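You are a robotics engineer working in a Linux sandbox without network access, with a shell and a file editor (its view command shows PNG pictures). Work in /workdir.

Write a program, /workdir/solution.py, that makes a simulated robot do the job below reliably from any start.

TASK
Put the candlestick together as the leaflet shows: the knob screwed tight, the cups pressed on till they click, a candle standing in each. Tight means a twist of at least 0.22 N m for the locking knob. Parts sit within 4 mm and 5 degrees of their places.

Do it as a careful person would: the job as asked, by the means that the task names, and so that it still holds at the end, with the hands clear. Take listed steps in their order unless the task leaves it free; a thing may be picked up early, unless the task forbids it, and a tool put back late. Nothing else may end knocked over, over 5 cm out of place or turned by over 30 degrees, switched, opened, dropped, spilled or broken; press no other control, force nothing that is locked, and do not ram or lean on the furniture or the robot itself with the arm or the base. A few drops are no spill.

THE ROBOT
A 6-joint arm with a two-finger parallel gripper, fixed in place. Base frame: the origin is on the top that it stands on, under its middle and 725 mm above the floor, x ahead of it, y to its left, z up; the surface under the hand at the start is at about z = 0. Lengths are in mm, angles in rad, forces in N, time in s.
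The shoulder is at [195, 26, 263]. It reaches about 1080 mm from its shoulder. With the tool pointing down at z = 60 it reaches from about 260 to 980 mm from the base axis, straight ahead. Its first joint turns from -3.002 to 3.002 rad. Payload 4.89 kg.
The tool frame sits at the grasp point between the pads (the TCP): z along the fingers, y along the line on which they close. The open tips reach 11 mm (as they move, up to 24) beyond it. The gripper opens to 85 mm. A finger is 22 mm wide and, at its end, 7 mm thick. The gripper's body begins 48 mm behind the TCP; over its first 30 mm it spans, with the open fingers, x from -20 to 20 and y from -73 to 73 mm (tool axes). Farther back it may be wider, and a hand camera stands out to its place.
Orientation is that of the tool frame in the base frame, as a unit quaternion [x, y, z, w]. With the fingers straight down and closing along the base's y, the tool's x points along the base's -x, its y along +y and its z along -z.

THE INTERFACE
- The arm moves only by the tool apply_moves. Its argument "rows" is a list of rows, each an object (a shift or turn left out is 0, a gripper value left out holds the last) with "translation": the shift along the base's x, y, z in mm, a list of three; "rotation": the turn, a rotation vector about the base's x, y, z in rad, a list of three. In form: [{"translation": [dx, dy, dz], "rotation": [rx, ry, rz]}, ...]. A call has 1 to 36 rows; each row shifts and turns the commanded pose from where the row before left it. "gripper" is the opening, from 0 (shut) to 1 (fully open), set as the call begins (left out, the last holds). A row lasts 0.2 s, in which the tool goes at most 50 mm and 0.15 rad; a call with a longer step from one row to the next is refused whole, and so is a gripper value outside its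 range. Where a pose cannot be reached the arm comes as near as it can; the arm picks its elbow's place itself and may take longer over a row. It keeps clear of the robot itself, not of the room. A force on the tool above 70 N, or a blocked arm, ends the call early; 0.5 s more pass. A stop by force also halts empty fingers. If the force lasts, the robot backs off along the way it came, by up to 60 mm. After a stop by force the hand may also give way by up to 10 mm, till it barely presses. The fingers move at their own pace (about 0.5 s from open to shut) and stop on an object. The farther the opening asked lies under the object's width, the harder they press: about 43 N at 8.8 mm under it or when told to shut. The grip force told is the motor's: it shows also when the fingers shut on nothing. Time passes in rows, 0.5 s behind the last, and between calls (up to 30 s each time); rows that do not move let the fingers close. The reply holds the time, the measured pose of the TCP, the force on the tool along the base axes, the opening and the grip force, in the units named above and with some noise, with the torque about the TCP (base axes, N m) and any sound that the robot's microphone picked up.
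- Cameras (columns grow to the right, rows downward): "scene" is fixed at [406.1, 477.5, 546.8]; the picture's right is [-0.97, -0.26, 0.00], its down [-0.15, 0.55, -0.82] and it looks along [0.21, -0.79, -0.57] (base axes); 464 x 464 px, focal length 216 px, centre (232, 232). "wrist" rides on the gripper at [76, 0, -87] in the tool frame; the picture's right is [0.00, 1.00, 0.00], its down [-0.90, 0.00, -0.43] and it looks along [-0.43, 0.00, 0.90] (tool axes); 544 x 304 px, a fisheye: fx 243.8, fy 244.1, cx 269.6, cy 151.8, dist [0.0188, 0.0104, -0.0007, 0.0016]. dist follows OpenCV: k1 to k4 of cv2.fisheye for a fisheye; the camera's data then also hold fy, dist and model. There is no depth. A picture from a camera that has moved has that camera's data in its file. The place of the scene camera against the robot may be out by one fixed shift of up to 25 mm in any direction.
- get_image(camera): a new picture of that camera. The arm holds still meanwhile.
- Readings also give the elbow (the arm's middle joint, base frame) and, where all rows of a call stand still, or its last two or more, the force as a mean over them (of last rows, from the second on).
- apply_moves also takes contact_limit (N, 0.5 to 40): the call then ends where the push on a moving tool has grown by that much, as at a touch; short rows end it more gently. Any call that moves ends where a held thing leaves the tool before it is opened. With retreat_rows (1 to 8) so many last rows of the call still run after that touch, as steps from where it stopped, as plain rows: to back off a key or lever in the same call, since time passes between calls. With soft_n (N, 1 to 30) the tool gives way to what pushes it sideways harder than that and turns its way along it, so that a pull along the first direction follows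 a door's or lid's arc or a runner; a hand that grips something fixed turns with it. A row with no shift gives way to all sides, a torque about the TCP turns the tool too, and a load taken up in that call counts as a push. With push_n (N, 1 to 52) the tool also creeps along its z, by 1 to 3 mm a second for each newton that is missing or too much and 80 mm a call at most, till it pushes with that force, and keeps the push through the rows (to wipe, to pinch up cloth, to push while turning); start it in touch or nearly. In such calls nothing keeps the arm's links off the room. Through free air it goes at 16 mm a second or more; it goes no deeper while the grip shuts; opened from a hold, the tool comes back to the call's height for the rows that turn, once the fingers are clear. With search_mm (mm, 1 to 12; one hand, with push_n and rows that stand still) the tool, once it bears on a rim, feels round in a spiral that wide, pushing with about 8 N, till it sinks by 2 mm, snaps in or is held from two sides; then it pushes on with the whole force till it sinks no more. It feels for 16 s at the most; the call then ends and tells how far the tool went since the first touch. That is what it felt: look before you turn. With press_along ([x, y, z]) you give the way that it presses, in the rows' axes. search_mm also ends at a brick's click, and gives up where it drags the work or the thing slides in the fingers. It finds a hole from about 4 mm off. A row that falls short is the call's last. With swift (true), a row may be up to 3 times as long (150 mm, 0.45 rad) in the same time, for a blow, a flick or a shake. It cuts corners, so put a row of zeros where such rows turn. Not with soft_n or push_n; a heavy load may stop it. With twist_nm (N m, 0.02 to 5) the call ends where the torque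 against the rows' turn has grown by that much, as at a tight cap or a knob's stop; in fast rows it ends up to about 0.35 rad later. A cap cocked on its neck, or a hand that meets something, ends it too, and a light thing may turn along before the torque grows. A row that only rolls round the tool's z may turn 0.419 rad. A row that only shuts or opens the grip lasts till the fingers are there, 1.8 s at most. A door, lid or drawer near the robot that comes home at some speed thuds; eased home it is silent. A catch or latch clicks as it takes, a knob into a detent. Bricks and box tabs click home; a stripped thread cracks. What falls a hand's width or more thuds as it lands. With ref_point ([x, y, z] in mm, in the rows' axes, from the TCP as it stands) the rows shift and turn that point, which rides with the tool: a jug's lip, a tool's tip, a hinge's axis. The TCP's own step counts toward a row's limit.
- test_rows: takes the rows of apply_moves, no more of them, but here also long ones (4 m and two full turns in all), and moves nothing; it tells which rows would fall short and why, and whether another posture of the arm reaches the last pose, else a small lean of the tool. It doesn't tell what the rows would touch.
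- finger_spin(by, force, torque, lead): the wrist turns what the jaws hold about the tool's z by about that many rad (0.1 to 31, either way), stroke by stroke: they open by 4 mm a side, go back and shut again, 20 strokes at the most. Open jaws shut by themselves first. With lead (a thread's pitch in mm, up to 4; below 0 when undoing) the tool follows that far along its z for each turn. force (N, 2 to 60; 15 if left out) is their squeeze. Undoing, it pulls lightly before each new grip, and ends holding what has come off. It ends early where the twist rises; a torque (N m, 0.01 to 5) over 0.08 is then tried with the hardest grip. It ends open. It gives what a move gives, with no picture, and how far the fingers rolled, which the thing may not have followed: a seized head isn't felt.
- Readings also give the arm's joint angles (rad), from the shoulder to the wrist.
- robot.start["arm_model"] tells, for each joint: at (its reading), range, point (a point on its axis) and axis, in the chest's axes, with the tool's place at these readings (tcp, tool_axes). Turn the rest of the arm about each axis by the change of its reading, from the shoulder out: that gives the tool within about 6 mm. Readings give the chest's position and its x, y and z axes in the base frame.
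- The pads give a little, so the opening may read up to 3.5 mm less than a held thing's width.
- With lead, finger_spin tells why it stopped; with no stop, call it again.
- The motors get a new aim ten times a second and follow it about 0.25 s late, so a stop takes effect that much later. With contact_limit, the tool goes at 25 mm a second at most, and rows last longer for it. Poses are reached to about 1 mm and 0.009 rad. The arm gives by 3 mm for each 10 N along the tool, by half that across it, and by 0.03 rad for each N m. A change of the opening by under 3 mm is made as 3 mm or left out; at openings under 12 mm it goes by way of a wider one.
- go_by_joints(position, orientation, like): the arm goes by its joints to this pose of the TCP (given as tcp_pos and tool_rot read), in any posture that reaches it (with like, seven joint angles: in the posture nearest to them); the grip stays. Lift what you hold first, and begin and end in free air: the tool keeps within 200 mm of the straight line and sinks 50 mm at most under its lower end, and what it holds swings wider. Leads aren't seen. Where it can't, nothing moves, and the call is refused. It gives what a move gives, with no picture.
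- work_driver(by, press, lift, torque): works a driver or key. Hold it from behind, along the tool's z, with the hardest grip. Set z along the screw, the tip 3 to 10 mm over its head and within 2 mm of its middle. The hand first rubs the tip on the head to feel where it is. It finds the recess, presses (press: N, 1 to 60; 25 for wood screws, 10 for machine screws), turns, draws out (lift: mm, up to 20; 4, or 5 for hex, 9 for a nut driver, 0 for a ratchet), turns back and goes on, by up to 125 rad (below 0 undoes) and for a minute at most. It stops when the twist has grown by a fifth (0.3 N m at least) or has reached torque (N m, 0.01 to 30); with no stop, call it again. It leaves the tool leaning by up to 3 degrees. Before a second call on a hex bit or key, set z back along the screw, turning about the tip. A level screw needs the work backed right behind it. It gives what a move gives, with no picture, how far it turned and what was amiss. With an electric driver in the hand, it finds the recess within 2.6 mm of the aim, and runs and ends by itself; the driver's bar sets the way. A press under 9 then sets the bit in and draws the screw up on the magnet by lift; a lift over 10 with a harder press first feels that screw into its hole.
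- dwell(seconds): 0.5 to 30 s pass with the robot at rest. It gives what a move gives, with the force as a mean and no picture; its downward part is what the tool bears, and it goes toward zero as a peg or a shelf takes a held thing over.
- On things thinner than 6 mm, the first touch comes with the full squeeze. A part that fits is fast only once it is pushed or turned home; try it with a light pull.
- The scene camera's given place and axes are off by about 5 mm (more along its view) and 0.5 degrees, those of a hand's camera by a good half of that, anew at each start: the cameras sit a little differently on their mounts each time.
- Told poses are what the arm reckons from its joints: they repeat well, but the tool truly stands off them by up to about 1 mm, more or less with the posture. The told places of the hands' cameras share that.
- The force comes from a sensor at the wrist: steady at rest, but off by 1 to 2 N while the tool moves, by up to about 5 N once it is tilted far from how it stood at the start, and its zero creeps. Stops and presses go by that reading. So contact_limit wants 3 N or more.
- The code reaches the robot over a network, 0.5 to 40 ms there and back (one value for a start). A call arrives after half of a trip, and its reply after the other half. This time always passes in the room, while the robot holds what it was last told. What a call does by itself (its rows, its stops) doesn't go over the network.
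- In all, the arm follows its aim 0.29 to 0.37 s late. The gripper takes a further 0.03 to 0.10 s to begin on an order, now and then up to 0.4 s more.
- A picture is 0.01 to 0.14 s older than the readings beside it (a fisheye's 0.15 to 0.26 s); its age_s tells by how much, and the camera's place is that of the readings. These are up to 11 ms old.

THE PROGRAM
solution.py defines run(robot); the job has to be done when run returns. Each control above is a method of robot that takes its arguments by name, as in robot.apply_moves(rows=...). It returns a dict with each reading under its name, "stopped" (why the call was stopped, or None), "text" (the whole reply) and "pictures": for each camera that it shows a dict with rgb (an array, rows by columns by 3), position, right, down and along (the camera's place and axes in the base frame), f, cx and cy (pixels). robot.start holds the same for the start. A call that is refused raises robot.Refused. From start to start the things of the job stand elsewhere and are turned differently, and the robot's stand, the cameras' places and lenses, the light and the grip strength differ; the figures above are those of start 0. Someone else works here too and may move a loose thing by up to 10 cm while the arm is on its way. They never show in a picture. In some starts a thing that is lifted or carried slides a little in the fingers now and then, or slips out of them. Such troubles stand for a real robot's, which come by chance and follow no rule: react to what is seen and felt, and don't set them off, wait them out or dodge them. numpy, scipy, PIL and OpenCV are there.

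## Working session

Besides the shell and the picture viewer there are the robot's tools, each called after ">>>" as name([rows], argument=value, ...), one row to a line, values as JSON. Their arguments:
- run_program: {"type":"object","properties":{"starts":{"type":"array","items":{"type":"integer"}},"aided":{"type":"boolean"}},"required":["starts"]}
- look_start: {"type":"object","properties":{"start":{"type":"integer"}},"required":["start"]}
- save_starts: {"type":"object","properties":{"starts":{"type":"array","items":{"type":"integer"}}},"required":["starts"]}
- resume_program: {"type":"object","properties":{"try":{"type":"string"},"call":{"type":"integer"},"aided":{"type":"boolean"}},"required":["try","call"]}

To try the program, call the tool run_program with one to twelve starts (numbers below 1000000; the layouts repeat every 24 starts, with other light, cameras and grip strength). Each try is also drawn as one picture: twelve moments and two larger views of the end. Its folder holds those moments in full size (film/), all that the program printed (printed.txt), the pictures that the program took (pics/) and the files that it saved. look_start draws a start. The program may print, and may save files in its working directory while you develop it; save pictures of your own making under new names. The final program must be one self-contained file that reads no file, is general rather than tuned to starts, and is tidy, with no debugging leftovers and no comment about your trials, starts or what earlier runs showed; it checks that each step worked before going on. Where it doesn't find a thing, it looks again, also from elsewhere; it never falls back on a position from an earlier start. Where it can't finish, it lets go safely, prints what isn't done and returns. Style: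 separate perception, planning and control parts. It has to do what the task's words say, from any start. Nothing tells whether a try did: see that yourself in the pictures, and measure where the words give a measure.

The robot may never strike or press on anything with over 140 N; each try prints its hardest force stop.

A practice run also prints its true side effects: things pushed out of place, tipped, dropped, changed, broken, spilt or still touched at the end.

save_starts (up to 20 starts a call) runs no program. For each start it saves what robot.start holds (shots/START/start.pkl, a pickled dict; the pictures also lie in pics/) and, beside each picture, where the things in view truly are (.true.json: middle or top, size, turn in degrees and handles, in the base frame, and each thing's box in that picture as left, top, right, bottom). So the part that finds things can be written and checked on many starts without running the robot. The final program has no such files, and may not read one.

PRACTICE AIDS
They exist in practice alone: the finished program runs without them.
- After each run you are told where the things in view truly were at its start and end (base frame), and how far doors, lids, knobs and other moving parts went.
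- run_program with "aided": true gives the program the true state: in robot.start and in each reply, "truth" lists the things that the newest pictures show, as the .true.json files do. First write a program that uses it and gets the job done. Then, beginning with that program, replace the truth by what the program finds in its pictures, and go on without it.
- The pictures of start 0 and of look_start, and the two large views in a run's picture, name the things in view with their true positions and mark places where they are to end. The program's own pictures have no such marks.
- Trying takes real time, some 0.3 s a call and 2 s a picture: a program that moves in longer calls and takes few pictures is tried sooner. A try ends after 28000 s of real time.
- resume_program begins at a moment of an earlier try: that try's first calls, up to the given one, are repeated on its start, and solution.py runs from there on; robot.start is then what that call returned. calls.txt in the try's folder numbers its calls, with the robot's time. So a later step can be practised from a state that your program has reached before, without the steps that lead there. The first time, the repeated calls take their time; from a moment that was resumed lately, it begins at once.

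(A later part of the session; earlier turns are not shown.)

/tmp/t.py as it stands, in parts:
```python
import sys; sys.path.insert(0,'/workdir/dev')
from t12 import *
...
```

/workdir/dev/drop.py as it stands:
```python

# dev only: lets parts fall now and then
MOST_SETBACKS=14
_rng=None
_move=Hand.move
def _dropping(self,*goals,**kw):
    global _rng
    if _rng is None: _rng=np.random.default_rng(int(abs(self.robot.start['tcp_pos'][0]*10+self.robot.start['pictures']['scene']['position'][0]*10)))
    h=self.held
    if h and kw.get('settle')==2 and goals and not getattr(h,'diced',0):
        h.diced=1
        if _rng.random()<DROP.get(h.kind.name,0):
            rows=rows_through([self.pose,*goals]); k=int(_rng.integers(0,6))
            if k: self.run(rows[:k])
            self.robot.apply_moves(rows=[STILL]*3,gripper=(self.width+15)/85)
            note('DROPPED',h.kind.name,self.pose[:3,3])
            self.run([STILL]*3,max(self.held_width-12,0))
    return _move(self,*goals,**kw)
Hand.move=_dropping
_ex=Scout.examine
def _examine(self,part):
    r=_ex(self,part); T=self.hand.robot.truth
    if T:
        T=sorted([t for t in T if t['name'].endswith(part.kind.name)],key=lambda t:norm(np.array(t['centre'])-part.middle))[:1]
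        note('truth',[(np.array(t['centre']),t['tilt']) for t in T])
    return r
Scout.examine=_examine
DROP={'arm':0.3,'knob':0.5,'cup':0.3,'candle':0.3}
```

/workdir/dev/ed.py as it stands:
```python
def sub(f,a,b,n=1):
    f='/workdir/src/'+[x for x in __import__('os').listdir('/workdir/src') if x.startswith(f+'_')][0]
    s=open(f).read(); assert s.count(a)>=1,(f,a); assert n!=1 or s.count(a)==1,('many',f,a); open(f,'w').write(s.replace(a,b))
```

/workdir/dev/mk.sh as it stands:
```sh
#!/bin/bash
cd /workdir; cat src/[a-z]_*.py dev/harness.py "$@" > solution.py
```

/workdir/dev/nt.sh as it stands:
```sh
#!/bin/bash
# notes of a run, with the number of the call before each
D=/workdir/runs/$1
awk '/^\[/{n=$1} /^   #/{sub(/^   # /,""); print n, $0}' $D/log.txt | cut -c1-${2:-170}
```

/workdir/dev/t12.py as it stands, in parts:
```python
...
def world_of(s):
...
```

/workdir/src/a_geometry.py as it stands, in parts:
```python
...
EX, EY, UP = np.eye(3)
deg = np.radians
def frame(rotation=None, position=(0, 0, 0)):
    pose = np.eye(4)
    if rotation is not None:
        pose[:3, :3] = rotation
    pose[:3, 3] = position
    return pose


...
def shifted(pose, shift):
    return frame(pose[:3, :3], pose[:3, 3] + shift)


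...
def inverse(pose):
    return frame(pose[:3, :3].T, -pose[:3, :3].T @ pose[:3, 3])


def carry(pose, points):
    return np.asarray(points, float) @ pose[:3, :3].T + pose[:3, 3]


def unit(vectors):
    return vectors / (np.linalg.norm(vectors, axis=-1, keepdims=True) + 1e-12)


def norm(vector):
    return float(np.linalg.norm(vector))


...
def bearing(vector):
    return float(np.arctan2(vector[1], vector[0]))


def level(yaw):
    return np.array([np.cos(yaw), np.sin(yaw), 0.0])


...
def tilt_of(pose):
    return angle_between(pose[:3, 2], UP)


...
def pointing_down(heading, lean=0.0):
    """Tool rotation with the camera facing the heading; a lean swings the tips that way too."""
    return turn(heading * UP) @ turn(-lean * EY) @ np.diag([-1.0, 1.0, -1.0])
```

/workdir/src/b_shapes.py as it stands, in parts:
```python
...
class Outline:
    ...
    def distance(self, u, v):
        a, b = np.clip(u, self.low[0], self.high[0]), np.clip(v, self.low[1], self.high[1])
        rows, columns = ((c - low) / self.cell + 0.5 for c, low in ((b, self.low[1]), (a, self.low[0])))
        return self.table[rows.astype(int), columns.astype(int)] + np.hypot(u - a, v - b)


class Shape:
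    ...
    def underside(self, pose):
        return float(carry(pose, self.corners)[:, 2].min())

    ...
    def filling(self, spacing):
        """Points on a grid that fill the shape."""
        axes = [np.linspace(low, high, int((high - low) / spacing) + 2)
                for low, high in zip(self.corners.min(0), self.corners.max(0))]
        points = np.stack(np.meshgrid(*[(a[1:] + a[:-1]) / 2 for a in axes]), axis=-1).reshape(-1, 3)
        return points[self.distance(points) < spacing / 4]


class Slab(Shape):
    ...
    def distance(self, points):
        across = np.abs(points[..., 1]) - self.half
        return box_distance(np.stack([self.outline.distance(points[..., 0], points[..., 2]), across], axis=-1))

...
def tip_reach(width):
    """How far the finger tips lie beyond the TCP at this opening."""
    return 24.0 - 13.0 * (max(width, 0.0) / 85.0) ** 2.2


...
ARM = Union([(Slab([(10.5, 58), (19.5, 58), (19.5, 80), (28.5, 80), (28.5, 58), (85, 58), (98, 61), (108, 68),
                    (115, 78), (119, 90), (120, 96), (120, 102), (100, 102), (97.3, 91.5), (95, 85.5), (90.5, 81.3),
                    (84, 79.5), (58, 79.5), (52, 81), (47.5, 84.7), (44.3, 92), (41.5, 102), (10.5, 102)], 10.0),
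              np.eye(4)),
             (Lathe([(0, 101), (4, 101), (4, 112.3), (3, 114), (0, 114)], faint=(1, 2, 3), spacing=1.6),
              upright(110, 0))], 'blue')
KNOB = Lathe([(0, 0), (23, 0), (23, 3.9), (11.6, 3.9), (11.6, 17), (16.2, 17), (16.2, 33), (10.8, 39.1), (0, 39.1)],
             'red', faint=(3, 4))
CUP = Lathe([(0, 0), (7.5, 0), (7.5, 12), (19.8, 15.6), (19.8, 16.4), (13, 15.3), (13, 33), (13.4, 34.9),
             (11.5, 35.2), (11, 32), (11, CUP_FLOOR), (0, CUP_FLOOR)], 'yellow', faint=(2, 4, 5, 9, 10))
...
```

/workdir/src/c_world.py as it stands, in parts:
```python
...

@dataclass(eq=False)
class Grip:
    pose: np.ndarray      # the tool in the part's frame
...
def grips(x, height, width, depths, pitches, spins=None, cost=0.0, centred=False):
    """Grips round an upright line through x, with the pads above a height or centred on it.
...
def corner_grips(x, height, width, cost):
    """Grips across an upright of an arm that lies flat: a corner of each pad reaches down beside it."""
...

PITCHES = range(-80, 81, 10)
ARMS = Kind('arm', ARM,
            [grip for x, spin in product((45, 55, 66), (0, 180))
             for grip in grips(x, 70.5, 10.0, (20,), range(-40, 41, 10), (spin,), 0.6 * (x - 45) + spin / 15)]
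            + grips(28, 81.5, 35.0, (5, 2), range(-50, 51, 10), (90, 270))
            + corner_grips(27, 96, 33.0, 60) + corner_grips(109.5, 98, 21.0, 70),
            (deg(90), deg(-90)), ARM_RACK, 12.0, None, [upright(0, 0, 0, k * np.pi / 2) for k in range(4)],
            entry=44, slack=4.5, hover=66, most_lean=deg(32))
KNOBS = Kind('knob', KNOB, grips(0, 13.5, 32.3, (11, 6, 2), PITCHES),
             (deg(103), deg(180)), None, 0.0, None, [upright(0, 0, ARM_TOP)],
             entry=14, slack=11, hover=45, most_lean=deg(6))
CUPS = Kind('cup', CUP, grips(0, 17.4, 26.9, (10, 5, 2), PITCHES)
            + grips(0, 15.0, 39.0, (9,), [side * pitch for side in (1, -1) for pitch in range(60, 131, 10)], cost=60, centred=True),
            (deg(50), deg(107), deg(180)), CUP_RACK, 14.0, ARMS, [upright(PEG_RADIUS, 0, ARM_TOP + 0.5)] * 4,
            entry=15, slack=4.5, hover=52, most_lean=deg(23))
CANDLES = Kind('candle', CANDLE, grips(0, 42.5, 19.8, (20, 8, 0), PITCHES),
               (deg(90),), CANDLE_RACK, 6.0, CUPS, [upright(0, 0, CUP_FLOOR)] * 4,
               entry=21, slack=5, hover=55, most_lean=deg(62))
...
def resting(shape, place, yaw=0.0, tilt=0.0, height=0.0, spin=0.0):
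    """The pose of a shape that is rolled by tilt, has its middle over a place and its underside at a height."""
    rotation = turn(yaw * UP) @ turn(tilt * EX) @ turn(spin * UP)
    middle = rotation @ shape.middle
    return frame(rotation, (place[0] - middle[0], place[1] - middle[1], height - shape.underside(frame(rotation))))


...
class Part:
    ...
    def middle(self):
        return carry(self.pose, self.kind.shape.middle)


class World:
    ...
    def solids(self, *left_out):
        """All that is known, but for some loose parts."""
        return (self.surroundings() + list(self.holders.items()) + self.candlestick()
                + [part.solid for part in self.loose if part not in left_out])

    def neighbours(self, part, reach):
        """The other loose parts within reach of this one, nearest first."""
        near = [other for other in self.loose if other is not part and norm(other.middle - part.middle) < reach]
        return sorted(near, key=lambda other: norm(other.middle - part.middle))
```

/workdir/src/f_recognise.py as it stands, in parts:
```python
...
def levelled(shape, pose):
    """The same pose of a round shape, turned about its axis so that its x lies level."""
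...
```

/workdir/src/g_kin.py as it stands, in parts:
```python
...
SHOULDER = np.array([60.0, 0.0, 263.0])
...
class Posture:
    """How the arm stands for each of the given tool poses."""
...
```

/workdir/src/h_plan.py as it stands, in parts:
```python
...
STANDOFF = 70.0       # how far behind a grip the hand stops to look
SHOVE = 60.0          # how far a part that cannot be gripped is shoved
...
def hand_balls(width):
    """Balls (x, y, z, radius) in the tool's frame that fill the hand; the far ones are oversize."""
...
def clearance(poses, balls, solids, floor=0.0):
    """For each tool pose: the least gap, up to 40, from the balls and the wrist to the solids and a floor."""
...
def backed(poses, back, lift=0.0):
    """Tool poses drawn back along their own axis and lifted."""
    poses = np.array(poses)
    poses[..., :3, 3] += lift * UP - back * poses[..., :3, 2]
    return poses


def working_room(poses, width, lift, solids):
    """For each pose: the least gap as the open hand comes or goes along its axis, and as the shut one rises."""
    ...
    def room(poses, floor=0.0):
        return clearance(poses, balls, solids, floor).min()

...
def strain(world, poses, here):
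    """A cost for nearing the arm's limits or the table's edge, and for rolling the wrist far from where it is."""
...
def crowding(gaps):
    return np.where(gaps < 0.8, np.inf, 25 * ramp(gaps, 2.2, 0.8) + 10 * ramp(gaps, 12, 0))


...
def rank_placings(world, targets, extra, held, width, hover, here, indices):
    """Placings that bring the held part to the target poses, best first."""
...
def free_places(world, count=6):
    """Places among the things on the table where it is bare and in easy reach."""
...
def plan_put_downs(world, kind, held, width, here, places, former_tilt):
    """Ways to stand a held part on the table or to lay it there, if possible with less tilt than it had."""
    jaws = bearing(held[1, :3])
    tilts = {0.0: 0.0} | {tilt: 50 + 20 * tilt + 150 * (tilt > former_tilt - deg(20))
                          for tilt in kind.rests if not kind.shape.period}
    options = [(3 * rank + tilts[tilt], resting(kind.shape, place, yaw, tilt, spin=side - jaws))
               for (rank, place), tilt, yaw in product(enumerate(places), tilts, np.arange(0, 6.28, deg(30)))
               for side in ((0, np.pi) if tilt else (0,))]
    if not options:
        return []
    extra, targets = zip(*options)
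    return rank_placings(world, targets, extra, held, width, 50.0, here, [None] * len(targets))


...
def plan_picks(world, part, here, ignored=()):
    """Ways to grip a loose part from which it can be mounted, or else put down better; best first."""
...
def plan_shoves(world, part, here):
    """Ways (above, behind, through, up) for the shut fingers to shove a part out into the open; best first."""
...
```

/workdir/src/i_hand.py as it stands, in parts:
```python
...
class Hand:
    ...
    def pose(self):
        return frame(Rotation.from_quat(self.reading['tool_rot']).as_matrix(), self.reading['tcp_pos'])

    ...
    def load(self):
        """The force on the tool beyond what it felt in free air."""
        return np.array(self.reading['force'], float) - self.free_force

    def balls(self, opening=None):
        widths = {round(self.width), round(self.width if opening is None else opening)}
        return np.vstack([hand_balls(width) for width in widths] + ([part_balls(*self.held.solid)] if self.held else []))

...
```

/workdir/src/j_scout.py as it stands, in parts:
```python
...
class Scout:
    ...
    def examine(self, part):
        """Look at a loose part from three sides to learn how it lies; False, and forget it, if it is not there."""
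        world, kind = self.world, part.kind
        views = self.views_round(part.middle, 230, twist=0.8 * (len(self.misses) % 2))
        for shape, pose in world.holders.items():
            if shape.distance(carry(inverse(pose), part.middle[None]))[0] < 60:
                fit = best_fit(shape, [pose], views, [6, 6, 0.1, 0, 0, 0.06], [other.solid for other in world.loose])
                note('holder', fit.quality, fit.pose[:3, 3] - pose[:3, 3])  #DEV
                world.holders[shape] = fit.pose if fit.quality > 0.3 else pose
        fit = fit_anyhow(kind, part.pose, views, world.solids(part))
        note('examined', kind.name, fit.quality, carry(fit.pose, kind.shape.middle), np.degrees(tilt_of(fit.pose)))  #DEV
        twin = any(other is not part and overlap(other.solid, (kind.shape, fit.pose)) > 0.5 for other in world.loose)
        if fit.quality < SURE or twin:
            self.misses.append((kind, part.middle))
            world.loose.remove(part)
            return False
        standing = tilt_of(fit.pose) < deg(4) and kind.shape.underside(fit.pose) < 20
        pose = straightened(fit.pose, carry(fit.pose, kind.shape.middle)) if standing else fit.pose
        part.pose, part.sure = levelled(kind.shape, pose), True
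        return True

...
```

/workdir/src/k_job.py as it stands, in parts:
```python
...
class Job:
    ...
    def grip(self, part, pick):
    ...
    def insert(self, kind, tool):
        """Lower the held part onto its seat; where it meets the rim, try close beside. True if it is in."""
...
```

```bash
cd /workdir; cat > /tmp/e.py <<'E'
import sys; sys.path.insert(0,'/workdir/dev')
from ed import sub
sub('c','''@dataclass(eq=False)
class Kind:''','''def beam_grips(x, height, width, cost):
    """Grips from straight above across the beam of an arm that lies flat."""
    rotations = [np.c_[np.cross(jaws, along), jaws, along] for jaws, along in product((UP, -UP), (EY, -EY))]
    return [Grip(frame(rotation, (x, 0, height) + (3.4 - tip_reach(width)) * rotation[:, 2]), width, cost, (x, k))
            for k, rotation in enumerate(rotations)]


@dataclass(eq=False)
class Kind:''')
sub('c',''' + corner_grips(109.5, 98, 21.0, 70),''',''' + corner_grips(109.5, 98, 21.0, 70) + beam_grips(70, 68.75, 21.5, 30),''')
sub('c','''KNOBS = Kind('knob', KNOB, grips(0, 13.5, 32.3, (11, 6, 2), PITCHES),''','''KNOBS = Kind('knob', KNOB, grips(0, 13.5, 32.3, (11, 6, 2), PITCHES) + grips(0, 2.0, 46.0, (9,), STEEP, cost=60, centred=True),''')
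sub('c','''CUPS = Kind('cup', CUP, grips(0, 17.4, 26.9, (10, 5, 2), PITCHES)
            + grips(0, 15.0, 39.0, (9,), [side * pitch for side in (1, -1) for pitch in range(60, 131, 10)], cost=60, centred=True),''','''CUPS = Kind('cup', CUP, grips(0, 17.4, 26.9, (10, 5, 2), PITCHES) + grips(0, 15.0, 39.0, (9,), STEEP, cost=60, centred=True),''')
sub('c','''PITCHES = range(-80, 81, 10)
''','''PITCHES = range(-80, 81, 10)
STEEP = [side * pitch for side in (1, -1) for pitch in range(60, 141, 10)]      # for a part that is on its side or head
''')
sub('h','''    """Ways to stand a held part on the table or to lay it there, if possible with less tilt than it had."""
    jaws = bearing(held[1, :3])
    tilts = {0.0: 0.0} | {tilt: 50 + 20 * tilt + 150 * (tilt > former_tilt - deg(20))
                          for tilt in kind.rests if not kind.shape.period}
    options = [(3 * rank + tilts[tilt], resting(kind.shape, place, yaw, tilt, spin=side - jaws))
               for (rank, place), tilt, yaw in product(enumerate(places), tilts, np.arange(0, 6.28, deg(30)))
               for side in ((0, np.pi) if tilt else (0,))]
    if not options:
        return []
    extra, targets = zip(*options)
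    return rank_placings(world, targets, extra, held, width, 50.0, here, [None] * len(targets))
''','''    """Ways to stand a held part on the table, or else to lay it there with little tilt and its top to the robot."""
    jaws, targets, extra = bearing(held[1, :3]), [], []
    for (rank, place), tilt, yaw in product(enumerate(places), (0.0, *kind.rests), np.arange(0, 6.28, deg(30))):
        lying = 50 + 20 * abs(tilt) + 150 * (abs(tilt) > former_tilt - deg(20)) if tilt else 0.0
        for spin in (-jaws, np.pi - jaws) if tilt and not kind.shape.period else (0.0,):
            targets.append(resting(kind.shape, place, yaw, tilt, spin=spin))
            extra.append(3 * rank + lying + 10 * targets[-1][:2, 2] @ unit((place - SHOULDER)[:2]))
    return rank_placings(world, targets, extra, held, width, 50.0, here, [None] * len(targets)) if targets else []
''')
E
python3 /tmp/e.py; python3 /tmp/t.py; cat > /tmp/t2.py <<'E'
import sys; sys.path.insert(0,'/workdir/dev')
from t12 import *
w=world_of(2); here=frame(pointing_down(0),(450,-200,300))
w.loose=[p for p in w.loose if p.kind is not ARMS]
for i in range(4): w.mounted[ARMS,i]=ARMS.seats[i]
for k in (KNOBS,CUPS,CANDLES):
 if k is CANDLES:
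    for i in range(4): w.mounted[CUPS,i]=ARMS.seats[i]@CUPS.seats[i]
 for xy in [(877,-437),(708,-26),(300,-200),(380,-520)]:
  out=[];t0=time.time()
  for tilt in k.rests:
    out.append(f'T{np.degrees(tilt):.0f}:')
    for yaw in range(0,360,90):
        p=Part(k,resting(k.shape,xy,deg(yaw),tilt)); w.loose.append(p)
        P=plan_picks(w,p,here); w.loose.remove(p)
        out.append(f'{P[0].cost:.0f}({P[0].grip.family[2]},{P[0].grip.width:.0f})' if P else '-')
  print(k.name,xy,' '.join(out),round(time.time()-t0))
E
python3 /tmp/t2.py
```

```text
(877, -437) - 365(70, 3) 366(70, 1) 366(70, 1) 156(27, -55) 147(27, -55) 144(27, -55) 146(27, -55) 148(27, -55) 147(27, -55) 144(27, -55) 156(109.5, -55) 363(70, 2) 364(70, 2) 367(70, 0) - 10
(830, -355) 153(27, -60) 356(70, 3) 358(70, 1) 160(109.5, -55) 148(27, -55) 147(27, -55) 144(27, -55) 148(27, -60) 148(27, -55) 150(27, -60) 144(27, -55) 145(27, -55) 163(109.5, -60) 356(70, 2) 358(70, 0) 150(27, -55) 11
(708, -26) 148(27, -55) 151(27, 50) 151(27, 50) 164(27, 50) 168(27, -60) 162(109.5, -55) 145(27, -55) 144(27, -55) 166(27, -60) 152(27, -55) 145(27, -55) 144(27, -55) 148(27, -55) 152(27, 45) 160(109.5, 50) 170(27, 50) 18
(450, -20) 149(27, -55) 151(27, 50) 149(27, 50) 155(27, 50) 160(27, -60) 154(27, -55) 352(70, 1) 156(109.5, -55) 158(27, -60) 165(109.5, -55) 352(70, 0) 146(27, -55) 149(27, -55) 151(27, 50) 150(27, 50) 161(27, 50) 14
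(300, -200) - - 158(109.5, 50) 157(109.5, 50) - - - - - - - - - - - - 1
(380, -520) 168(27, 50) 164(27, 50) 149(27, 50) 149(27, 50) 146(27, -55) 147(27, -60) 148(27, -55) 155(27, -60) 149(27, -60) 144(27, -55) 147(27, -55) 162(27, -55) 169(27, 50) 156(27, 50) 148(27, 50) 148(27, -55) 19
knob (877, -437) T103: 411(110,46) 405(110,46) 107(50,32) 110(-60,32) T180: 261(-130,46) 261(-130,46) 261(-130,46) 261(-130,46) 8
knob (708, -26) T103: 110(50,32) 163(-60,32) 133(50,32) 108(-60,32) T180: 259(120,46) 259(120,46) 259(120,46) 259(120,46) 12
knob (300, -200) T103: - 389(80,32) - 414(-110,46) T180: 263(120,46) 263(120,46) 263(120,46) 263(120,46) 4
knob (380, -520) T103: 133(50,32) 107(50,32) 343(-80,32) 111(-60,32) T180: 259(-130,46) 259(-130,46) 259(-130,46) 259(-130,46) 12
cup (877, -437) T50: 103(50,27) 107(50,27) 6(0,27) 12(-10,27) T107: 289(-100,39) 416(120,39) 106(50,27) 169(-70,27) T180: 275(-140,39) 275(-140,39) 275(-140,39) 275(-140,39) 18
cup (708, -26) T50: 6(0,27) 20(10,27) 32(0,27) 9(0,27) T107: 108(50,27) 182(70,27) 133(50,27) 107(-60,27) T180: 274(130,39) 274(130,39) 274(130,39) 274(130,39) 23
cup (300, -200) T50: 100(50,27) 95(50,27) 99(-50,27) 96(-50,27) T107: - - - 440(-110,39) T180: - - - - 7
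cup (380, -520) T50: 27(0,27) 3(0,27) 25(-20,27) 8(0,27) T107: 133(50,27) 105(50,27) 176(-80,27) 110(-60,27) T180: 272(-140,39) 272(-140,39) 272(-140,39) 272(-140,39) 20
candle (877, -437) T90: 384(80,20) - 68(50,20) 68(-60,20) 1
candle (708, -26) T90: 68(-50,20) 73(50,20) 87(60,20) 67(-50,20) 3
candle (300, -200) T90: - - - - 0
candle (380, -520) T90: 83(60,20) 66(50,20) 78(60,20) 67(-50,20) 2
```

```bash
cd /workdir; cat > /tmp/t3.py <<'E'
import sys; sys.path.insert(0,'/workdir/dev')
from t12 import *
w=world_of(2); here=frame(pointing_down(0),(450,-200,300))
w.loose=[p for p in w.loose if p.kind is not ARMS]
names={id(v):k for k,v in globals().items() if isinstance(v,Shape)}
for s,p in w.solids(): print(names.get(id(s)),p[:3,3],np.degrees(bearing(p[:3,0])))
p=Part(ARMS,resting(ARM,(300,-200),0,deg(90)))
for g in ARMS.grips[-4:]:
    T=p.pose@g.pose
    print(Posture(T).reachable,[(names.get(id(s)),round(working_room(T[None],21.5,8,[(s,q)])[0],1)) for s,q in w.solids() if working_room(T[None],21.5,8,[(s,q)])[0]<1])
E
python3 /tmp/t3.py
```

```text
None [ 0.  0. 68.] 0.0
None [60.  0.  0.] 0.0
None [ -95. -165.    0.] 0.0
CUP_RACK [ 290. -215.    0.] 180.0
CANDLE_RACK [ 311. -326.    0.] 171.0
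FOOT [ 530. -298.    0.] 106.0
CANDLE [ 385. -338.    6.] 0.0
CANDLE [ 336. -330.    6.] 0.0
CANDLE [ 287. -322.    6.] 0.0
CANDLE [ 237. -314.    6.] 0.0
CUP [ 168. -428.    0.] 0.0
CUP [ 578. -131.    0.] 0.0
CUP [ 453. -160.    0.] 0.0
CUP [ 298. -422.    0.] 0.0
KNOB [ 695. -428.    0.] 0.0
True [(None, np.float64(-325.0)), (None, np.float64(-325.0)), (None, np.float64(-325.0)), ('CUP_RACK', np.float64(-325.0)), ('CANDLE_RACK', np.float64(-325.0)), ('FOOT', np.float64(-325.0)), ('CANDLE', np.float64(-325.0)), ('CANDLE', np.float64(-325.0)), ('CANDLE', np.float64(-325.0)), ('CANDLE', np.float64(-325.0)), ('CUP', np.float64(-325.0)), ('CUP', np.float64(-325.0)), ('CUP', np.float64(-325.0)), ('CUP', np.float64(-325.0)), ('KNOB', np.float64(-325.0))]
True [('CUP_RACK', np.float64(-10.3))]
True [(None, np.float64(-325.0)), (None, np.float64(-325.0)), (None, np.float64(-325.0)), ('CUP_RACK', np.float64(-325.0)), ('CANDLE_RACK', np.float64(-325.0)), ('FOOT', np.float64(-325.0)), ('CANDLE', np.float64(-325.0)), ('CANDLE', np.float64(-325.0)), ('CANDLE', np.float64(-325.0)), ('CANDLE', np.float64(-325.0)), ('CUP', np.float64(-325.0)), ('CUP', np.float64(-325.0)), ('CUP', np.float64(-325.0)), ('CUP', np.float64(-325.0)), ('KNOB', np.float64(-325.0))]
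True [('CUP_RACK', np.float64(-10.3))]
```

```bash
cd /workdir; cat > /tmp/e.py <<'E'
import sys; sys.path.insert(0,'/workdir/dev')
from ed import sub
sub('h','''        gain = min(gaps[-1], 50) - 0.15 * min(norm(part.middle + SHOVE * ahead - place) for place in places)
        ways += list(options)
''','''        if room.max(initial=0) < 1:
            continue
        moved = Part(part.kind, shifted(part.pose, SHOVE * ahead))
        gain = (40 * bool(plan_picks(world, moved, here, [part])) + 0.3 * min(gaps[-1], 50)
                - 0.3 * min(norm(moved.middle - place) for place in places))
        ways += list(options)
''')
sub('h','''    for ahead in map(level, deg(np.arange(0, 360, 15))):''','''    for ahead in map(level, deg(np.arange(0, 360, 20))):''')
sub('i','''f'a {part.kind.name} {how}\'''','''f'the {part.kind.name} {how}\'''')
sub('k','''grip a {part.kind.name}''','''grip the {part.kind.name}''')
sub('k','''f'a {kind.name} could not''','''f'the {kind.name} could not''')
sub('k','''way to a {part.kind.name}''','''way to the {part.kind.name}''')
sub('k','''grip on a {part''','''grip on the {part''')
sub('k','''f'a {kind.name} does not''','''f'the {kind.name} does not''')
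sub('k','''to put a {kind.name}''','''to put the {kind.name}''')
E
python3 /tmp/e.py; cat > /tmp/t4.py <<'E'
import sys; sys.path.insert(0,'/workdir/dev')
from t12 import *
w=world_of(12); here=frame(pointing_down(0),(450,-200,300))
names={id(v):k for k,v in globals().items() if isinstance(v,Shape)}
AB=pickle.load(open('/tmp/AB.pkl','rb')); print(AB)
w.loose=[p for p in w.loose if p.kind is CANDLES]
for i in range(4): w.mounted[ARMS,i]=ARMS.seats[i]
for s,p in w.solids(): print(names.get(id(s)),p[:3,3],np.degrees(bearing(p[:3,0])))
for P in AB:
    p=Part(CUPS,P); w.loose.append(p); t0=time.time()
    print(p.middle,np.degrees(tilt_of(P)),len(plan_picks(w,p,here)),len(plan_picks(w,p,here,w.neighbours(p,150))))
    S=plan_shoves(w,p,here); print(len(S),[ (s[2]-s[1])[:2,3].round() for s in S[:8]],time.time()-t0); w.loose.remove(p)
E
python3 /tmp/t4.py; dev/nt.sh 018_start9 150 | grep -v "spot\|carrier\|held\|at grip" | head -70
```

```text
(array([[   1.,    0.,    0.,  121.],
       [   0.,    1.,    0., -179.],
       [   0.,    0.,    1.,    0.],
       [   0.,    0.,    0.,    1.]]), array([[  -0.3 ,   -0.57,   -0.77,  213.61],
       [   0.95,   -0.18,   -0.24, -174.19],
       [   0.  ,   -0.8 ,    0.6 ,    5.12],
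       [   0.  ,    0.  ,    0.  ,    1.  ]]))
None [ 0.  0. 68.] 0.0
None [60.  0.  0.] 0.0
None [ -95. -165.    0.] 0.0
LEAFLET [ -18. -661.    0.] 179.0
WALL [ -18. -661.    0.] 179.0
ARM_RACK [ 227. -812.    0.] 166.0
CUP_RACK [ 286. -306.    0.] 97.0
CANDLE_RACK [ 181. -298.    0.] 82.0
FOOT [ 197. -582.    0.] 66.99999999999999
ARM [ 197. -582.    0.] 66.99999999999999
ARM [ 197. -582.    0.] 156.99999999999997
ARM [ 197. -582.    0.] -113.00000000000001
ARM [ 197. -582.    0.] -23.00000000000002
CANDLE [ 170. -372.    6.] 0.0
CANDLE [ 177. -323.    6.] 0.0
CANDLE [ 184. -273.    6.] 0.0
CANDLE [ 191. -224.    6.] 0.0
[ 121.  -179.    17.6] 0.00011459665254114654 0 0
0 [] 0.6648552417755127
[ 200.12 -178.39   15.61] 53.38825955108049 0 0
5 [array([-66.,  24.]), array([-66.,  24.]), array([-70.,   0.]), array([-66.,  24.]), array([-70.,   0.])] 0.6513791084289551
[4] leaflet ([548.6 -551.0] -85.94)
[13] foot [525.0 -45.0 0.0] 0.94 [524.3 -45.0 -0.2] [0.7 0.3 -3.5]
[25] pick arm (45 20 0 0 10.00) 15 0.79 [-0.9 -0.1 -1.0] [779.4 -256.6 41.0]
[31] DROPPED arm [790.6 -240.5 206.1]
[32] SETBACK a arm slipped out of the fingers
[54] pick arm (45 20 0 0 10.00) 19 0.90 [-1.6 0.2 -0.7] [781.4 -255.8 40.4]
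[59] DROPPED arm [792.9 -239.2 119.9]
[60] SETBACK a arm slipped out of the fingers
[84] pick arm (45 20 0 0 10.00) 19 0.77 [-0.7 -0.5 -0.4] [780.4 -254.8 40.2]
[92] insert arm -0.23 [0.3 0.3] [1.1 -0.6 0.0]
[95] confirm arm 2 0.81 [-4.5 0.3 2.3] 2.73
[98] pick arm (45 20 0 0 10.00) 18 0.78 [-0.0 0.2 -0.3] [813.8 -281.4 40.1]
[106] insert arm 1.13 [0.1 0.0] [1.7 0.3 -1.0]
[109] confirm arm 1 0.80 [-1.1 0.3 1.2] 1.32
[112] pick arm (45 20 0 0 10.00) 19 0.90 [-0.5 0.1 -0.1] [848.1 -305.7 39.9]
[118] DROPPED arm [822.8 -257.4 208.0]
[119] SETBACK a arm slipped out of the fingers
[147] examined arm 0.86 [731.7 -104.2 4.4] 89.83
[147] truth (([733.0 -104.0 5.0] 90))
[147] hemmed in 0 1412
[151] shoved [-49.2 -49.8 0.0]
[162] examined arm 0.87 [688.4 -137.3 4.2] 89.96
[162] truth (([689.0 -137.0 5.0] 90))
[162] hemmed in 0 1305
[166] shoved [49.2 49.5 -0.0]
[177] examined arm 0.82 [734.6 -107.4 4.1] 90.01
[177] truth (([735.0 -108.0 5.0] 90))
[177] hemmed in 0 1341
[181] shoved [-49.4 -49.5 0.0]
[192] examined arm 0.84 [696.0 -144.8 4.3] 89.51
[192] truth (([697.0 -145.0 5.0] 90))
[192] hemmed in 0 1280
[196] shoved [35.0 60.8 -0.0]
[207] examined arm 0.47 [708.9 -119.8 4.4] 90.35
[207] truth (([714.0 -131.0 5.0] 90))
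[207] SETBACK a arm is not where it was
[243] examined arm 0.89 [713.2 -130.3 4.0] 90.13
[243] truth (([714.0 -131.0 5.0] 90))
[243] hemmed in 0 1204
[247] shoved [-0.0 70.0 -0.0]
[258] examined arm 0.86 [715.9 -67.6 3.5] 89.71
[258] truth (([716.0 -68.0 5.0] 90))
[258] hemmed in 0 1470
[262] shoved [-18.1 -67.7 0.0]
[273] examined arm 0.89 [699.2 -116.2 3.9] 89.97
[273] truth (([700.0 -116.0 5.0] 90))
[273] hemmed in 0 1373
[277] shoved [18.0 67.2 -0.0]
[288] examined arm 0.47 [704.4 -88.4 4.0] 90.46
[288] truth (([712.0 -99.0 5.0] 90))
[288] SETBACK a arm is not where it was
[324] examined arm 0.81 [711.5 -98.6 4.2] 89.59
[324] truth (([712.0 -99.0 5.0] 90))
[324] hemmed in 0 1432
[328] shoved [-34.2 -60.2 -0.0]
[339] examined arm 0.84 [684.2 -147.0 4.2] 89.71
[339] truth (([685.0 -147.0 5.0] 90))
[339] hemmed in 0 1246
[343] shoved [48.6 49.7 -0.0]
[354] examined arm 0.85 [722.9 -102.3 4.1] 89.83
[354] truth (([724.0 -102.0 5.0] 90))
[354] hemmed in 0 1413
[358] shoved [-35.8 -61.8 -0.0]
[369] examined arm 0.86 [697.7 -162.6 4.1] 89.92
[369] truth (([698.0 -162.0 5.0] 90))
[369] hemmed in 0 1087
[373] shoved [35.0 60.8 -0.0]
[384] examined arm 0.81 [723.8 -108.7 4.4] 89.41
[384] truth (([725.0 -108.0 5.0] 90))
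[384] hemmed in 0 1392
```

```bash
cd /workdir; cat > /tmp/e.py <<'E'
import sys; sys.path.insert(0,'/workdir/dev')
from ed import sub
sub('h','''        gain = (40 * bool(plan_picks(world, moved, here, [part])) + 0.3 * min(gaps[-1], 50)
                - 0.3 * min(norm(moved.middle - place) for place in places))
        ways += list(options)
        costs += list(crowding(room) + strain(world, options[:, 1], here) + 20 * (1 + options[:, 1, 2, 2]) - 2 * gain)
''','''        before, after = (min(norm(p.middle - place) for place in places) for p in (part, moved))
        gain = before - after + 150 * bool(plan_picks(world, moved, here, [part]))
        if gain > 0:
            ways += list(options)
            costs += list(crowding(room) + strain(world, options[:, 1], here) + 20 * options[:, 1, 2, 2] - 0.6 * gain)
''')
sub('j','''        part.pose, part.sure = levelled(kind.shape, pose), True
''','''        part.pose, part.sure = levelled(kind.shape, shifted(pose, max(-kind.shape.underside(pose), 0) * UP)), True
''')
E
python3 /tmp/e.py; cat > /tmp/t4.py <<'E'
import sys; sys.path.insert(0,'/workdir/dev')
from t12 import *
w=world_of(12); here=frame(pointing_down(0),(450,-200,300))
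AB=pickle.load(open('/tmp/AB.pkl','rb'))
C=sorted([p for p in w.loose if p.kind is CANDLES],key=lambda p:-p.middle[1])
for i in range(4): w.mounted[ARMS,i]=ARMS.seats[i]
for n in range(4):
  w.loose=C[n:]
  for P in AB:
    p=Part(CUPS,P); w.loose.append(p); t0=time.time()
    S=plan_shoves(w,p,here)
    print(n,p.middle,len(plan_picks(w,p,here)),len(S),[ (s[2]-s[1])[:2,3].round() for s in S[:8]],round(time.time()-t0,1)); w.loose.remove(p)
E
python3 /tmp/t4.py
```

```text
0 [ 121.  -179.    17.6] 0 0 [] 0.6
0 [ 200.12 -178.39   15.61] 0 0 [] 0.6
1 [ 121.  -179.    17.6] 0 0 [] 0.6
1 [ 200.12 -178.39   15.61] 0 0 [] 0.6
2 [ 121.  -179.    17.6] 0 0 [] 0.6
2 [ 200.12 -178.39   15.61] 0 0 [] 0.5
3 [ 121.  -179.    17.6] 0 0 [] 0.6
3 [ 200.12 -178.39   15.61] 0 0 [] 0.5
```

```bash
cd /workdir; cat > /tmp/t5.py <<'E'
import sys; sys.path.insert(0,'/workdir/dev')
from t12 import *
w=world_of(12); here=frame(pointing_down(0),(450,-200,300))
names={id(v):k for k,v in globals().items() if isinstance(v,Shape)}
AB=pickle.load(open('/tmp/AB.pkl','rb'))
for i in range(4): w.mounted[ARMS,i]=ARMS.seats[i]
w.loose=[]
part=Part(CUPS,AB[1]); solids=w.solids(); balls=hand_balls(0)
body=carry(part.pose, part.kind.shape.filling(4))
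print(free_places(w))
hands = np.array([frame(pointing_down(deg(heading), lean)) for heading, lean in product(range(0, 360, 30), (0, 0.3, -0.3, 0.6, -0.6, 0.9, -0.9))])
hands = backed(hands, tip_reach(0))
lowest = np.array([(carry(pose, balls[:, :3])[:, 2] - balls[:, 3]).min() for pose in hands])
hands[:, 2, 3] += 4 - lowest
for a in range(0,360,20):
        ahead=level(deg(a))
        gaps = [min(shape.distance(carry(inverse(pose), body + distance * ahead)).min() for shape, pose in solids) for distance in np.linspace(0, SHOVE, 6)]
        in_line = np.abs((body - part.middle) @ np.cross(UP, ahead)) < 14
        rear = ((body[in_line] - part.middle) @ ahead).min()
        behind, through = hands.copy(), hands.copy()
        behind[:, :2, 3] += (part.middle + (rear - 20) * ahead)[:2]
        through[:, :2, 3] += (part.middle + (rear - 10 + SHOVE) * ahead)[:2]
        options = np.stack([backed(behind, STANDOFF), behind, through, backed(through, STANDOFF)], axis=1)
        options = options[Posture(options).reachable.all(axis=1)]
        G=np.array([[clearance(options[:,l],balls,[s]) for s in solids+[part.solid]] for l in range(4)])
        G[2:,-1]=40
        k=G.min((0,1)).argmax(); l,s=np.unravel_index(G[:,:,k].argmin(),G.shape[:2])
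        print(a,np.round(gaps),len(options),G[l,s,k].round(),l,s,names.get(id((solids+[part.solid])[s][0])))
E
python3 /tmp/t5.py
```

```text
[array([ 460., -460.,    8.]), array([ 430., -550.,    8.]), array([ 460., -370.,    8.]), array([ 520., -520.,    8.]), array([ 550., -430.,    8.]), array([ 430., -640.,    8.])]
0 [3. 4. 6. 8. 7. 6.] 20 -0.0 1 13 CUP
20 [ 3.  8. 14. 20. 24. 26.] 20 -3.0 1 7 CANDLE_RACK
40 [ 3. 12. 21. 29. 38. 46.] 24 -11.0 1 7 CANDLE_RACK
60 [ 3. 14. 25. 36. 47. 58.] 24 -14.0 1 7 CANDLE_RACK
80 [ 3. 15. 27. 39. 51. 62.] 24 -14.0 1 7 CANDLE_RACK
100 [ 3. 14. 26. 37. 47. 46.] 21 -12.0 1 7 CANDLE_RACK
120 [ 3. 12. 22. 31. 38. 35.] 19 -6.0 1 7 CANDLE_RACK
140 [ 3.  9. 15. 22. 32. 32.] 19 0.0 1 7 CANDLE_RACK
160 [ 3.  5.  8. 13. 20. 28.] 20 4.0 1 0 None
180 [ 3.  1. -1.  2.  6. 14.] 19 4.0 1 0 None
200 [ 3. -3. -5. -7. -4.  5.] 21 -2.0 2 7 CANDLE_RACK
220 [  3.  -5. -10. -13. -11.  -8.] 23 -9.0 2 7 CANDLE_RACK
240 [  3.  -7. -13. -14. -14. -13.] 24 -12.0 2 7 CANDLE_RACK
260 [  3.  -8. -13. -14. -14. -14.] 24 -14.0 2 7 CANDLE_RACK
280 [  3.  -7. -13. -14. -14. -14.] 21 -12.0 2 7 CANDLE_RACK
300 [  3.  -5. -11. -14. -14. -11.] 17 -6.0 2 7 CANDLE_RACK
320 [  3.  -4.  -8. -11.  -7.  -7.] 17 -2.0 2 7 CANDLE_RACK
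340 [ 3.  0. -2. -3. -2. -6.] 17 4.0 1 0 None
```

```bash
cd /workdir; cat > /tmp/e.py <<'E'
import sys; sys.path.insert(0,'/workdir/dev')
from ed import sub
sub('h','''(rear - 20) * ahead''','''(rear - 10 - RUN_UP) * ahead''')
sub('h','''SHOVE = 60.0          # how far a part that cannot be gripped is shoved
''','''SHOVE = 60.0          # how far a part that cannot be gripped is shoved ...
RUN_UP = 16.0         # ... and from how far behind it the fingers start
''')
sub('k','''max(norm(shift) - 10, 0)''','''max(norm(shift) - RUN_UP, 0)''')
E
python3 /tmp/e.py; python3 /tmp/t4.py; dev/mk.sh dev/drop.py
```

```text
0 [ 121.  -179.    17.6] 0 0 [] 0.6
0 [ 200.12 -178.39   15.61] 0 0 [] 0.6
1 [ 121.  -179.    17.6] 0 0 [] 0.6
1 [ 200.12 -178.39   15.61] 0 2 [array([76.,  0.]), array([76.,  0.])] 1.4
2 [ 121.  -179.    17.6] 0 0 [] 0.6
2 [ 200.12 -178.39   15.61] 0 2 [array([76.,  0.]), array([76.,  0.])] 1.4
3 [ 121.  -179.    17.6] 0 0 [] 0.6
3 [ 200.12 -178.39   15.61] 0 2 [array([76.,  0.]), array([76.,  0.])] 1.4
```

>>> run_program(starts=[2,9,7], aided=true)

```text
start 2: the program ran to its end; ended at 1378 s after 793 calls; force stops 0; side effects: none; picture: runs/019_start2/film.png
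truly, at the start (base frame, mm): candlestick foot middle [530.0, -298.0, 57.0], turned 106.0 degrees; candlestick arm middle [841.0, -224.0, 40.0], turned -120.0 degrees; taper candle middle [385.0, -338.0, 54.0], turned 171.0 degrees; candlestick arm middle [804.0, -204.0, 40.0], turned -120.0 degrees; taper candle middle [336.0, -330.0, 54.0], turned 171.0 degrees; candlestick arm middle [768.0, -183.0, 40.0], turned -120.0 degrees; taper candle middle [287.0, -322.0, 54.0], turned 171.0 degrees; candlestick arm middle [731.0, -162.0, 40.0], turned -120.0 degrees; taper candle middle [237.0, -314.0, 54.0], turned 171.0 degrees; candle cup middle [168.0, -428.0, 18.0], turned 85.0 degrees; candle cup middle [578.0, -131.0, 18.0], turned 145.0 degrees; candle cup middle [453.0, -160.0, 18.0], turned 139.0 degrees; candle cup middle [298.0, -422.0, 18.0], turned 23.0 degrees; locking knob middle [695.0, -428.0, 20.0], turned 2.0 degrees; cup holder middle [290.0, -215.0, 12.0], turned 180.0 degrees; candle holder middle [311.0, -326.0, 14.0], turned 171.0 degrees
truly, at the end (base frame, mm): candlestick foot middle [530.0, -298.0, 57.0], turned 106.0 degrees; candlestick arm middle [592.0, -280.0, 86.0], turned 16.0 degrees; taper candle middle [561.0, -402.0, 166.0], turned -173.0 degrees; candlestick arm middle [513.0, -236.0, 85.0], turned 105.0 degrees; taper candle middle [635.0, -268.0, 166.0], turned -160.0 degrees; candlestick arm middle [548.0, -360.0, 86.0], turned -74.0 degrees; taper candle middle [426.0, -332.0, 165.0], turned -171.0 degrees; candlestick arm middle [469.0, -318.0, 86.0], turned -162.0 degrees; taper candle middle [502.0, -193.0, 165.0], turned -143.0 degrees; candle cup middle [426.0, -332.0, 120.0], turned 38.0 degrees; candle cup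 middle [502.0, -193.0, 120.0], turned 100.0 degrees; candle cup middle [635.0, -268.0, 120.0], turned -68.0 degrees; candle cup middle [561.0, -403.0, 120.0], turned -5.0 degrees; locking knob middle [530.0, -298.0, 122.0], turned 37.0 degrees; leaflet middle [565.0, -575.0, 133.0], turned -180.0 degrees; candle holder middle [311.0, -326.0, 14.0], turned 171.0 degrees
the arm does not sit right; trying again
the arm slipped out of the fingers; trying again
the arm slipped out of the fingers; trying again
the arm is not where it was; trying again
the arm is not where it was; trying again
the arm is not where it was; trying again
the arm is not where it was; trying again
the arm is not where it was; trying again
the arm is not where it was; trying again
the arm is not where it was; trying again
the arm is not where it was; trying again
the arm slipped out of the fingers; trying again
the knob slipped out of the fingers; trying again
The candlestick is put together.

start 9: the program ran to its end; ended at 1630 s after 706 calls; force stops 0; side effects: cs arm1 on the floor; picture: runs/019_start9/film.png
truly, at the start (base frame, mm): candlestick foot middle [525.0, -45.0, 57.0], turned -178.0 degrees; candlestick arm middle [882.0, -329.0, 40.0], turned -125.0 degrees; taper candle middle [417.0, -347.0, 54.0], turned 174.0 degrees; candlestick arm middle [848.0, -305.0, 40.0], turned -125.0 degrees; taper candle middle [367.0, -342.0, 54.0], turned 174.0 degrees; candlestick arm middle [814.0, -280.0, 40.0], turned -125.0 degrees; taper candle middle [317.0, -337.0, 54.0], turned 174.0 degrees; candlestick arm middle [779.0, -256.0, 40.0], turned -125.0 degrees; taper candle middle [267.0, -332.0, 54.0], turned 174.0 degrees; candle cup middle [650.0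, -321.0, 18.0], turned -100.0 degrees; candle cup middle [219.0, -139.0, 18.0], turned 68.0 degrees; candle cup middle [119.0, -298.0, 18.0], turned -77.0 degrees; candle cup middle [196.0, -440.0, 18.0], turned -111.0 degrees; locking knob middle [569.0, -295.0, 20.0], turned -156.0 degrees
truly, at the end (base frame, mm): candlestick foot middle [525.0, -45.0, 57.0], turned -178.0 degrees; candlestick arm middle [590.0, -43.0, 60.0], turned 1.0 degrees; taper candle middle [417.0, -347.0, 54.0], turned 174.0 degrees; taper candle middle [367.0, -342.0, 54.0], turned 174.0 degrees; candlestick arm middle [460.0, -48.0, 85.0], turned -178.0 degrees; taper candle middle [317.0, -337.0, 54.0], turned 174.0 degrees; candlestick arm middle [528.0, -110.0, 85.0], turned -88.0 degrees; taper candle middle [267.0, -332.0, 54.0], turned 174.0 degrees; candle cup middle [650.0, -321.0, 18.0], turned -100.0 degrees; candle cup middle [219.0, -139.0, 18.0], turned 68.0 degrees; candle cup middle [119.0, -298.0, 18.0], turned -77.0 degrees; candle cup middle [196.0, -440.0, 18.0], turned -111.0 degrees; locking knob middle [569.0, -295.0, 20.0], turned -156.0 degrees
the arm slipped out of the fingers; trying again
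the arm slipped out of the fingers; trying again
the arm slipped out of the fingers; trying again
the arm slipped out of the fingers; trying again
the arm does not sit right; trying again
the arm is not where it was; trying again
the arm is not where it was; trying again
no loose arm was found; trying again
the arm is not where it was; trying again
no loose arm was found; trying again
no loose arm was found; trying again
the arm is not where it was; trying again
no loose arm was found; trying again
no loose arm was found; trying again
Stopped: too much went wrong with the arms.
Not mounted: 2 arm(s), 1 knob(s), 4 cup(s), 4 candle(s).

start 7: the program ran to its end; ended at 717 s after 382 calls; force stops 0; side effects: none; picture: runs/019_start7/film.png
truly, at the start (base frame, mm): candlestick foot middle [327.0, -365.0, 57.0], turned -126.0 degrees; candlestick arm middle [361.0, -89.0, 40.0], turned -16.0 degrees; taper candle middle [402.0, -549.0, 54.0], turned -89.0 degrees; candlestick arm middle [350.0, -130.0, 40.0], turned -16.0 degrees; taper candle middle [403.0, -599.0, 54.0], turned -89.0 degrees; candlestick arm middle [339.0, -170.0, 40.0], turned -16.0 degrees; taper candle middle [404.0, -649.0, 54.0], turned -89.0 degrees; candlestick arm middle [327.0, -211.0, 40.0], turned -16.0 degrees; taper candle middle [404.0, -699.0, 54.0], turned -89.0 degrees; candle cup middle [107.0, -605.0, 18.0], turned -88.0 degrees; candle cup middle [89.0, -348.0, 18.0], turned -89.0 degrees; candle cup middle [184.0, -758.0, 18.0], turned -23.0 degrees; candle cup middle [370.0, -764.0, 18.0], turned 83.0 degrees; locking knob middle [155.0, -391.0, 20.0], turned 66.0 degrees; leaflet middle [572.0, -339.0, 133.0], turned -89.0 degrees; arm holder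 middle [344.0, -150.0, 11.0], turned -106.0 degrees
truly, at the end (base frame, mm): candlestick foot middle [327.0, -364.0, 57.0], turned -125.0 degrees; candlestick arm middle [275.0, -327.0, 86.0], turned 145.0 degrees; taper candle middle [391.0, -277.0, 165.0], turned -87.0 degrees; candlestick arm middle [290.0, -417.0, 86.0], turned -125.0 degrees; taper candle middle [416.0, -428.0, 165.0], turned -79.0 degrees; candlestick arm middle [365.0, -312.0, 86.0], turned 54.0 degrees; taper candle middle [264.0, -453.0, 166.0], turned -95.0 degrees; candlestick arm middle [380.0, -402.0, 85.0], turned -36.0 degrees; taper candle middle [238.0, -302.0, 166.0], turned -95.0 degrees; candle cup middle [264.0, -453.0, 120.0], turned -94.0 degrees; candle cup middle [238.0, -301.0, 120.0], turned -79.0 degrees; candle cup middle [392.0, -276.0, 120.0], turned 92.0 degrees; candle cup middle [416.0, -428.0, 120.0], turned 136.0 degrees; locking knob middle [327.0, -364.0, 122.0], turned -110.0 degrees; leaflet middle [572.0, -339.0, 133.0], turned -89.0 degrees; arm holder middle [344.0, -150.0, 11.0], turned -106.0 degrees
the arm slipped out of the fingers; trying again
the arm slipped out of the fingers; trying again
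the arm slipped out of the fingers; trying again
the candle slipped out of the fingers; trying again
The candlestick is put together.
```

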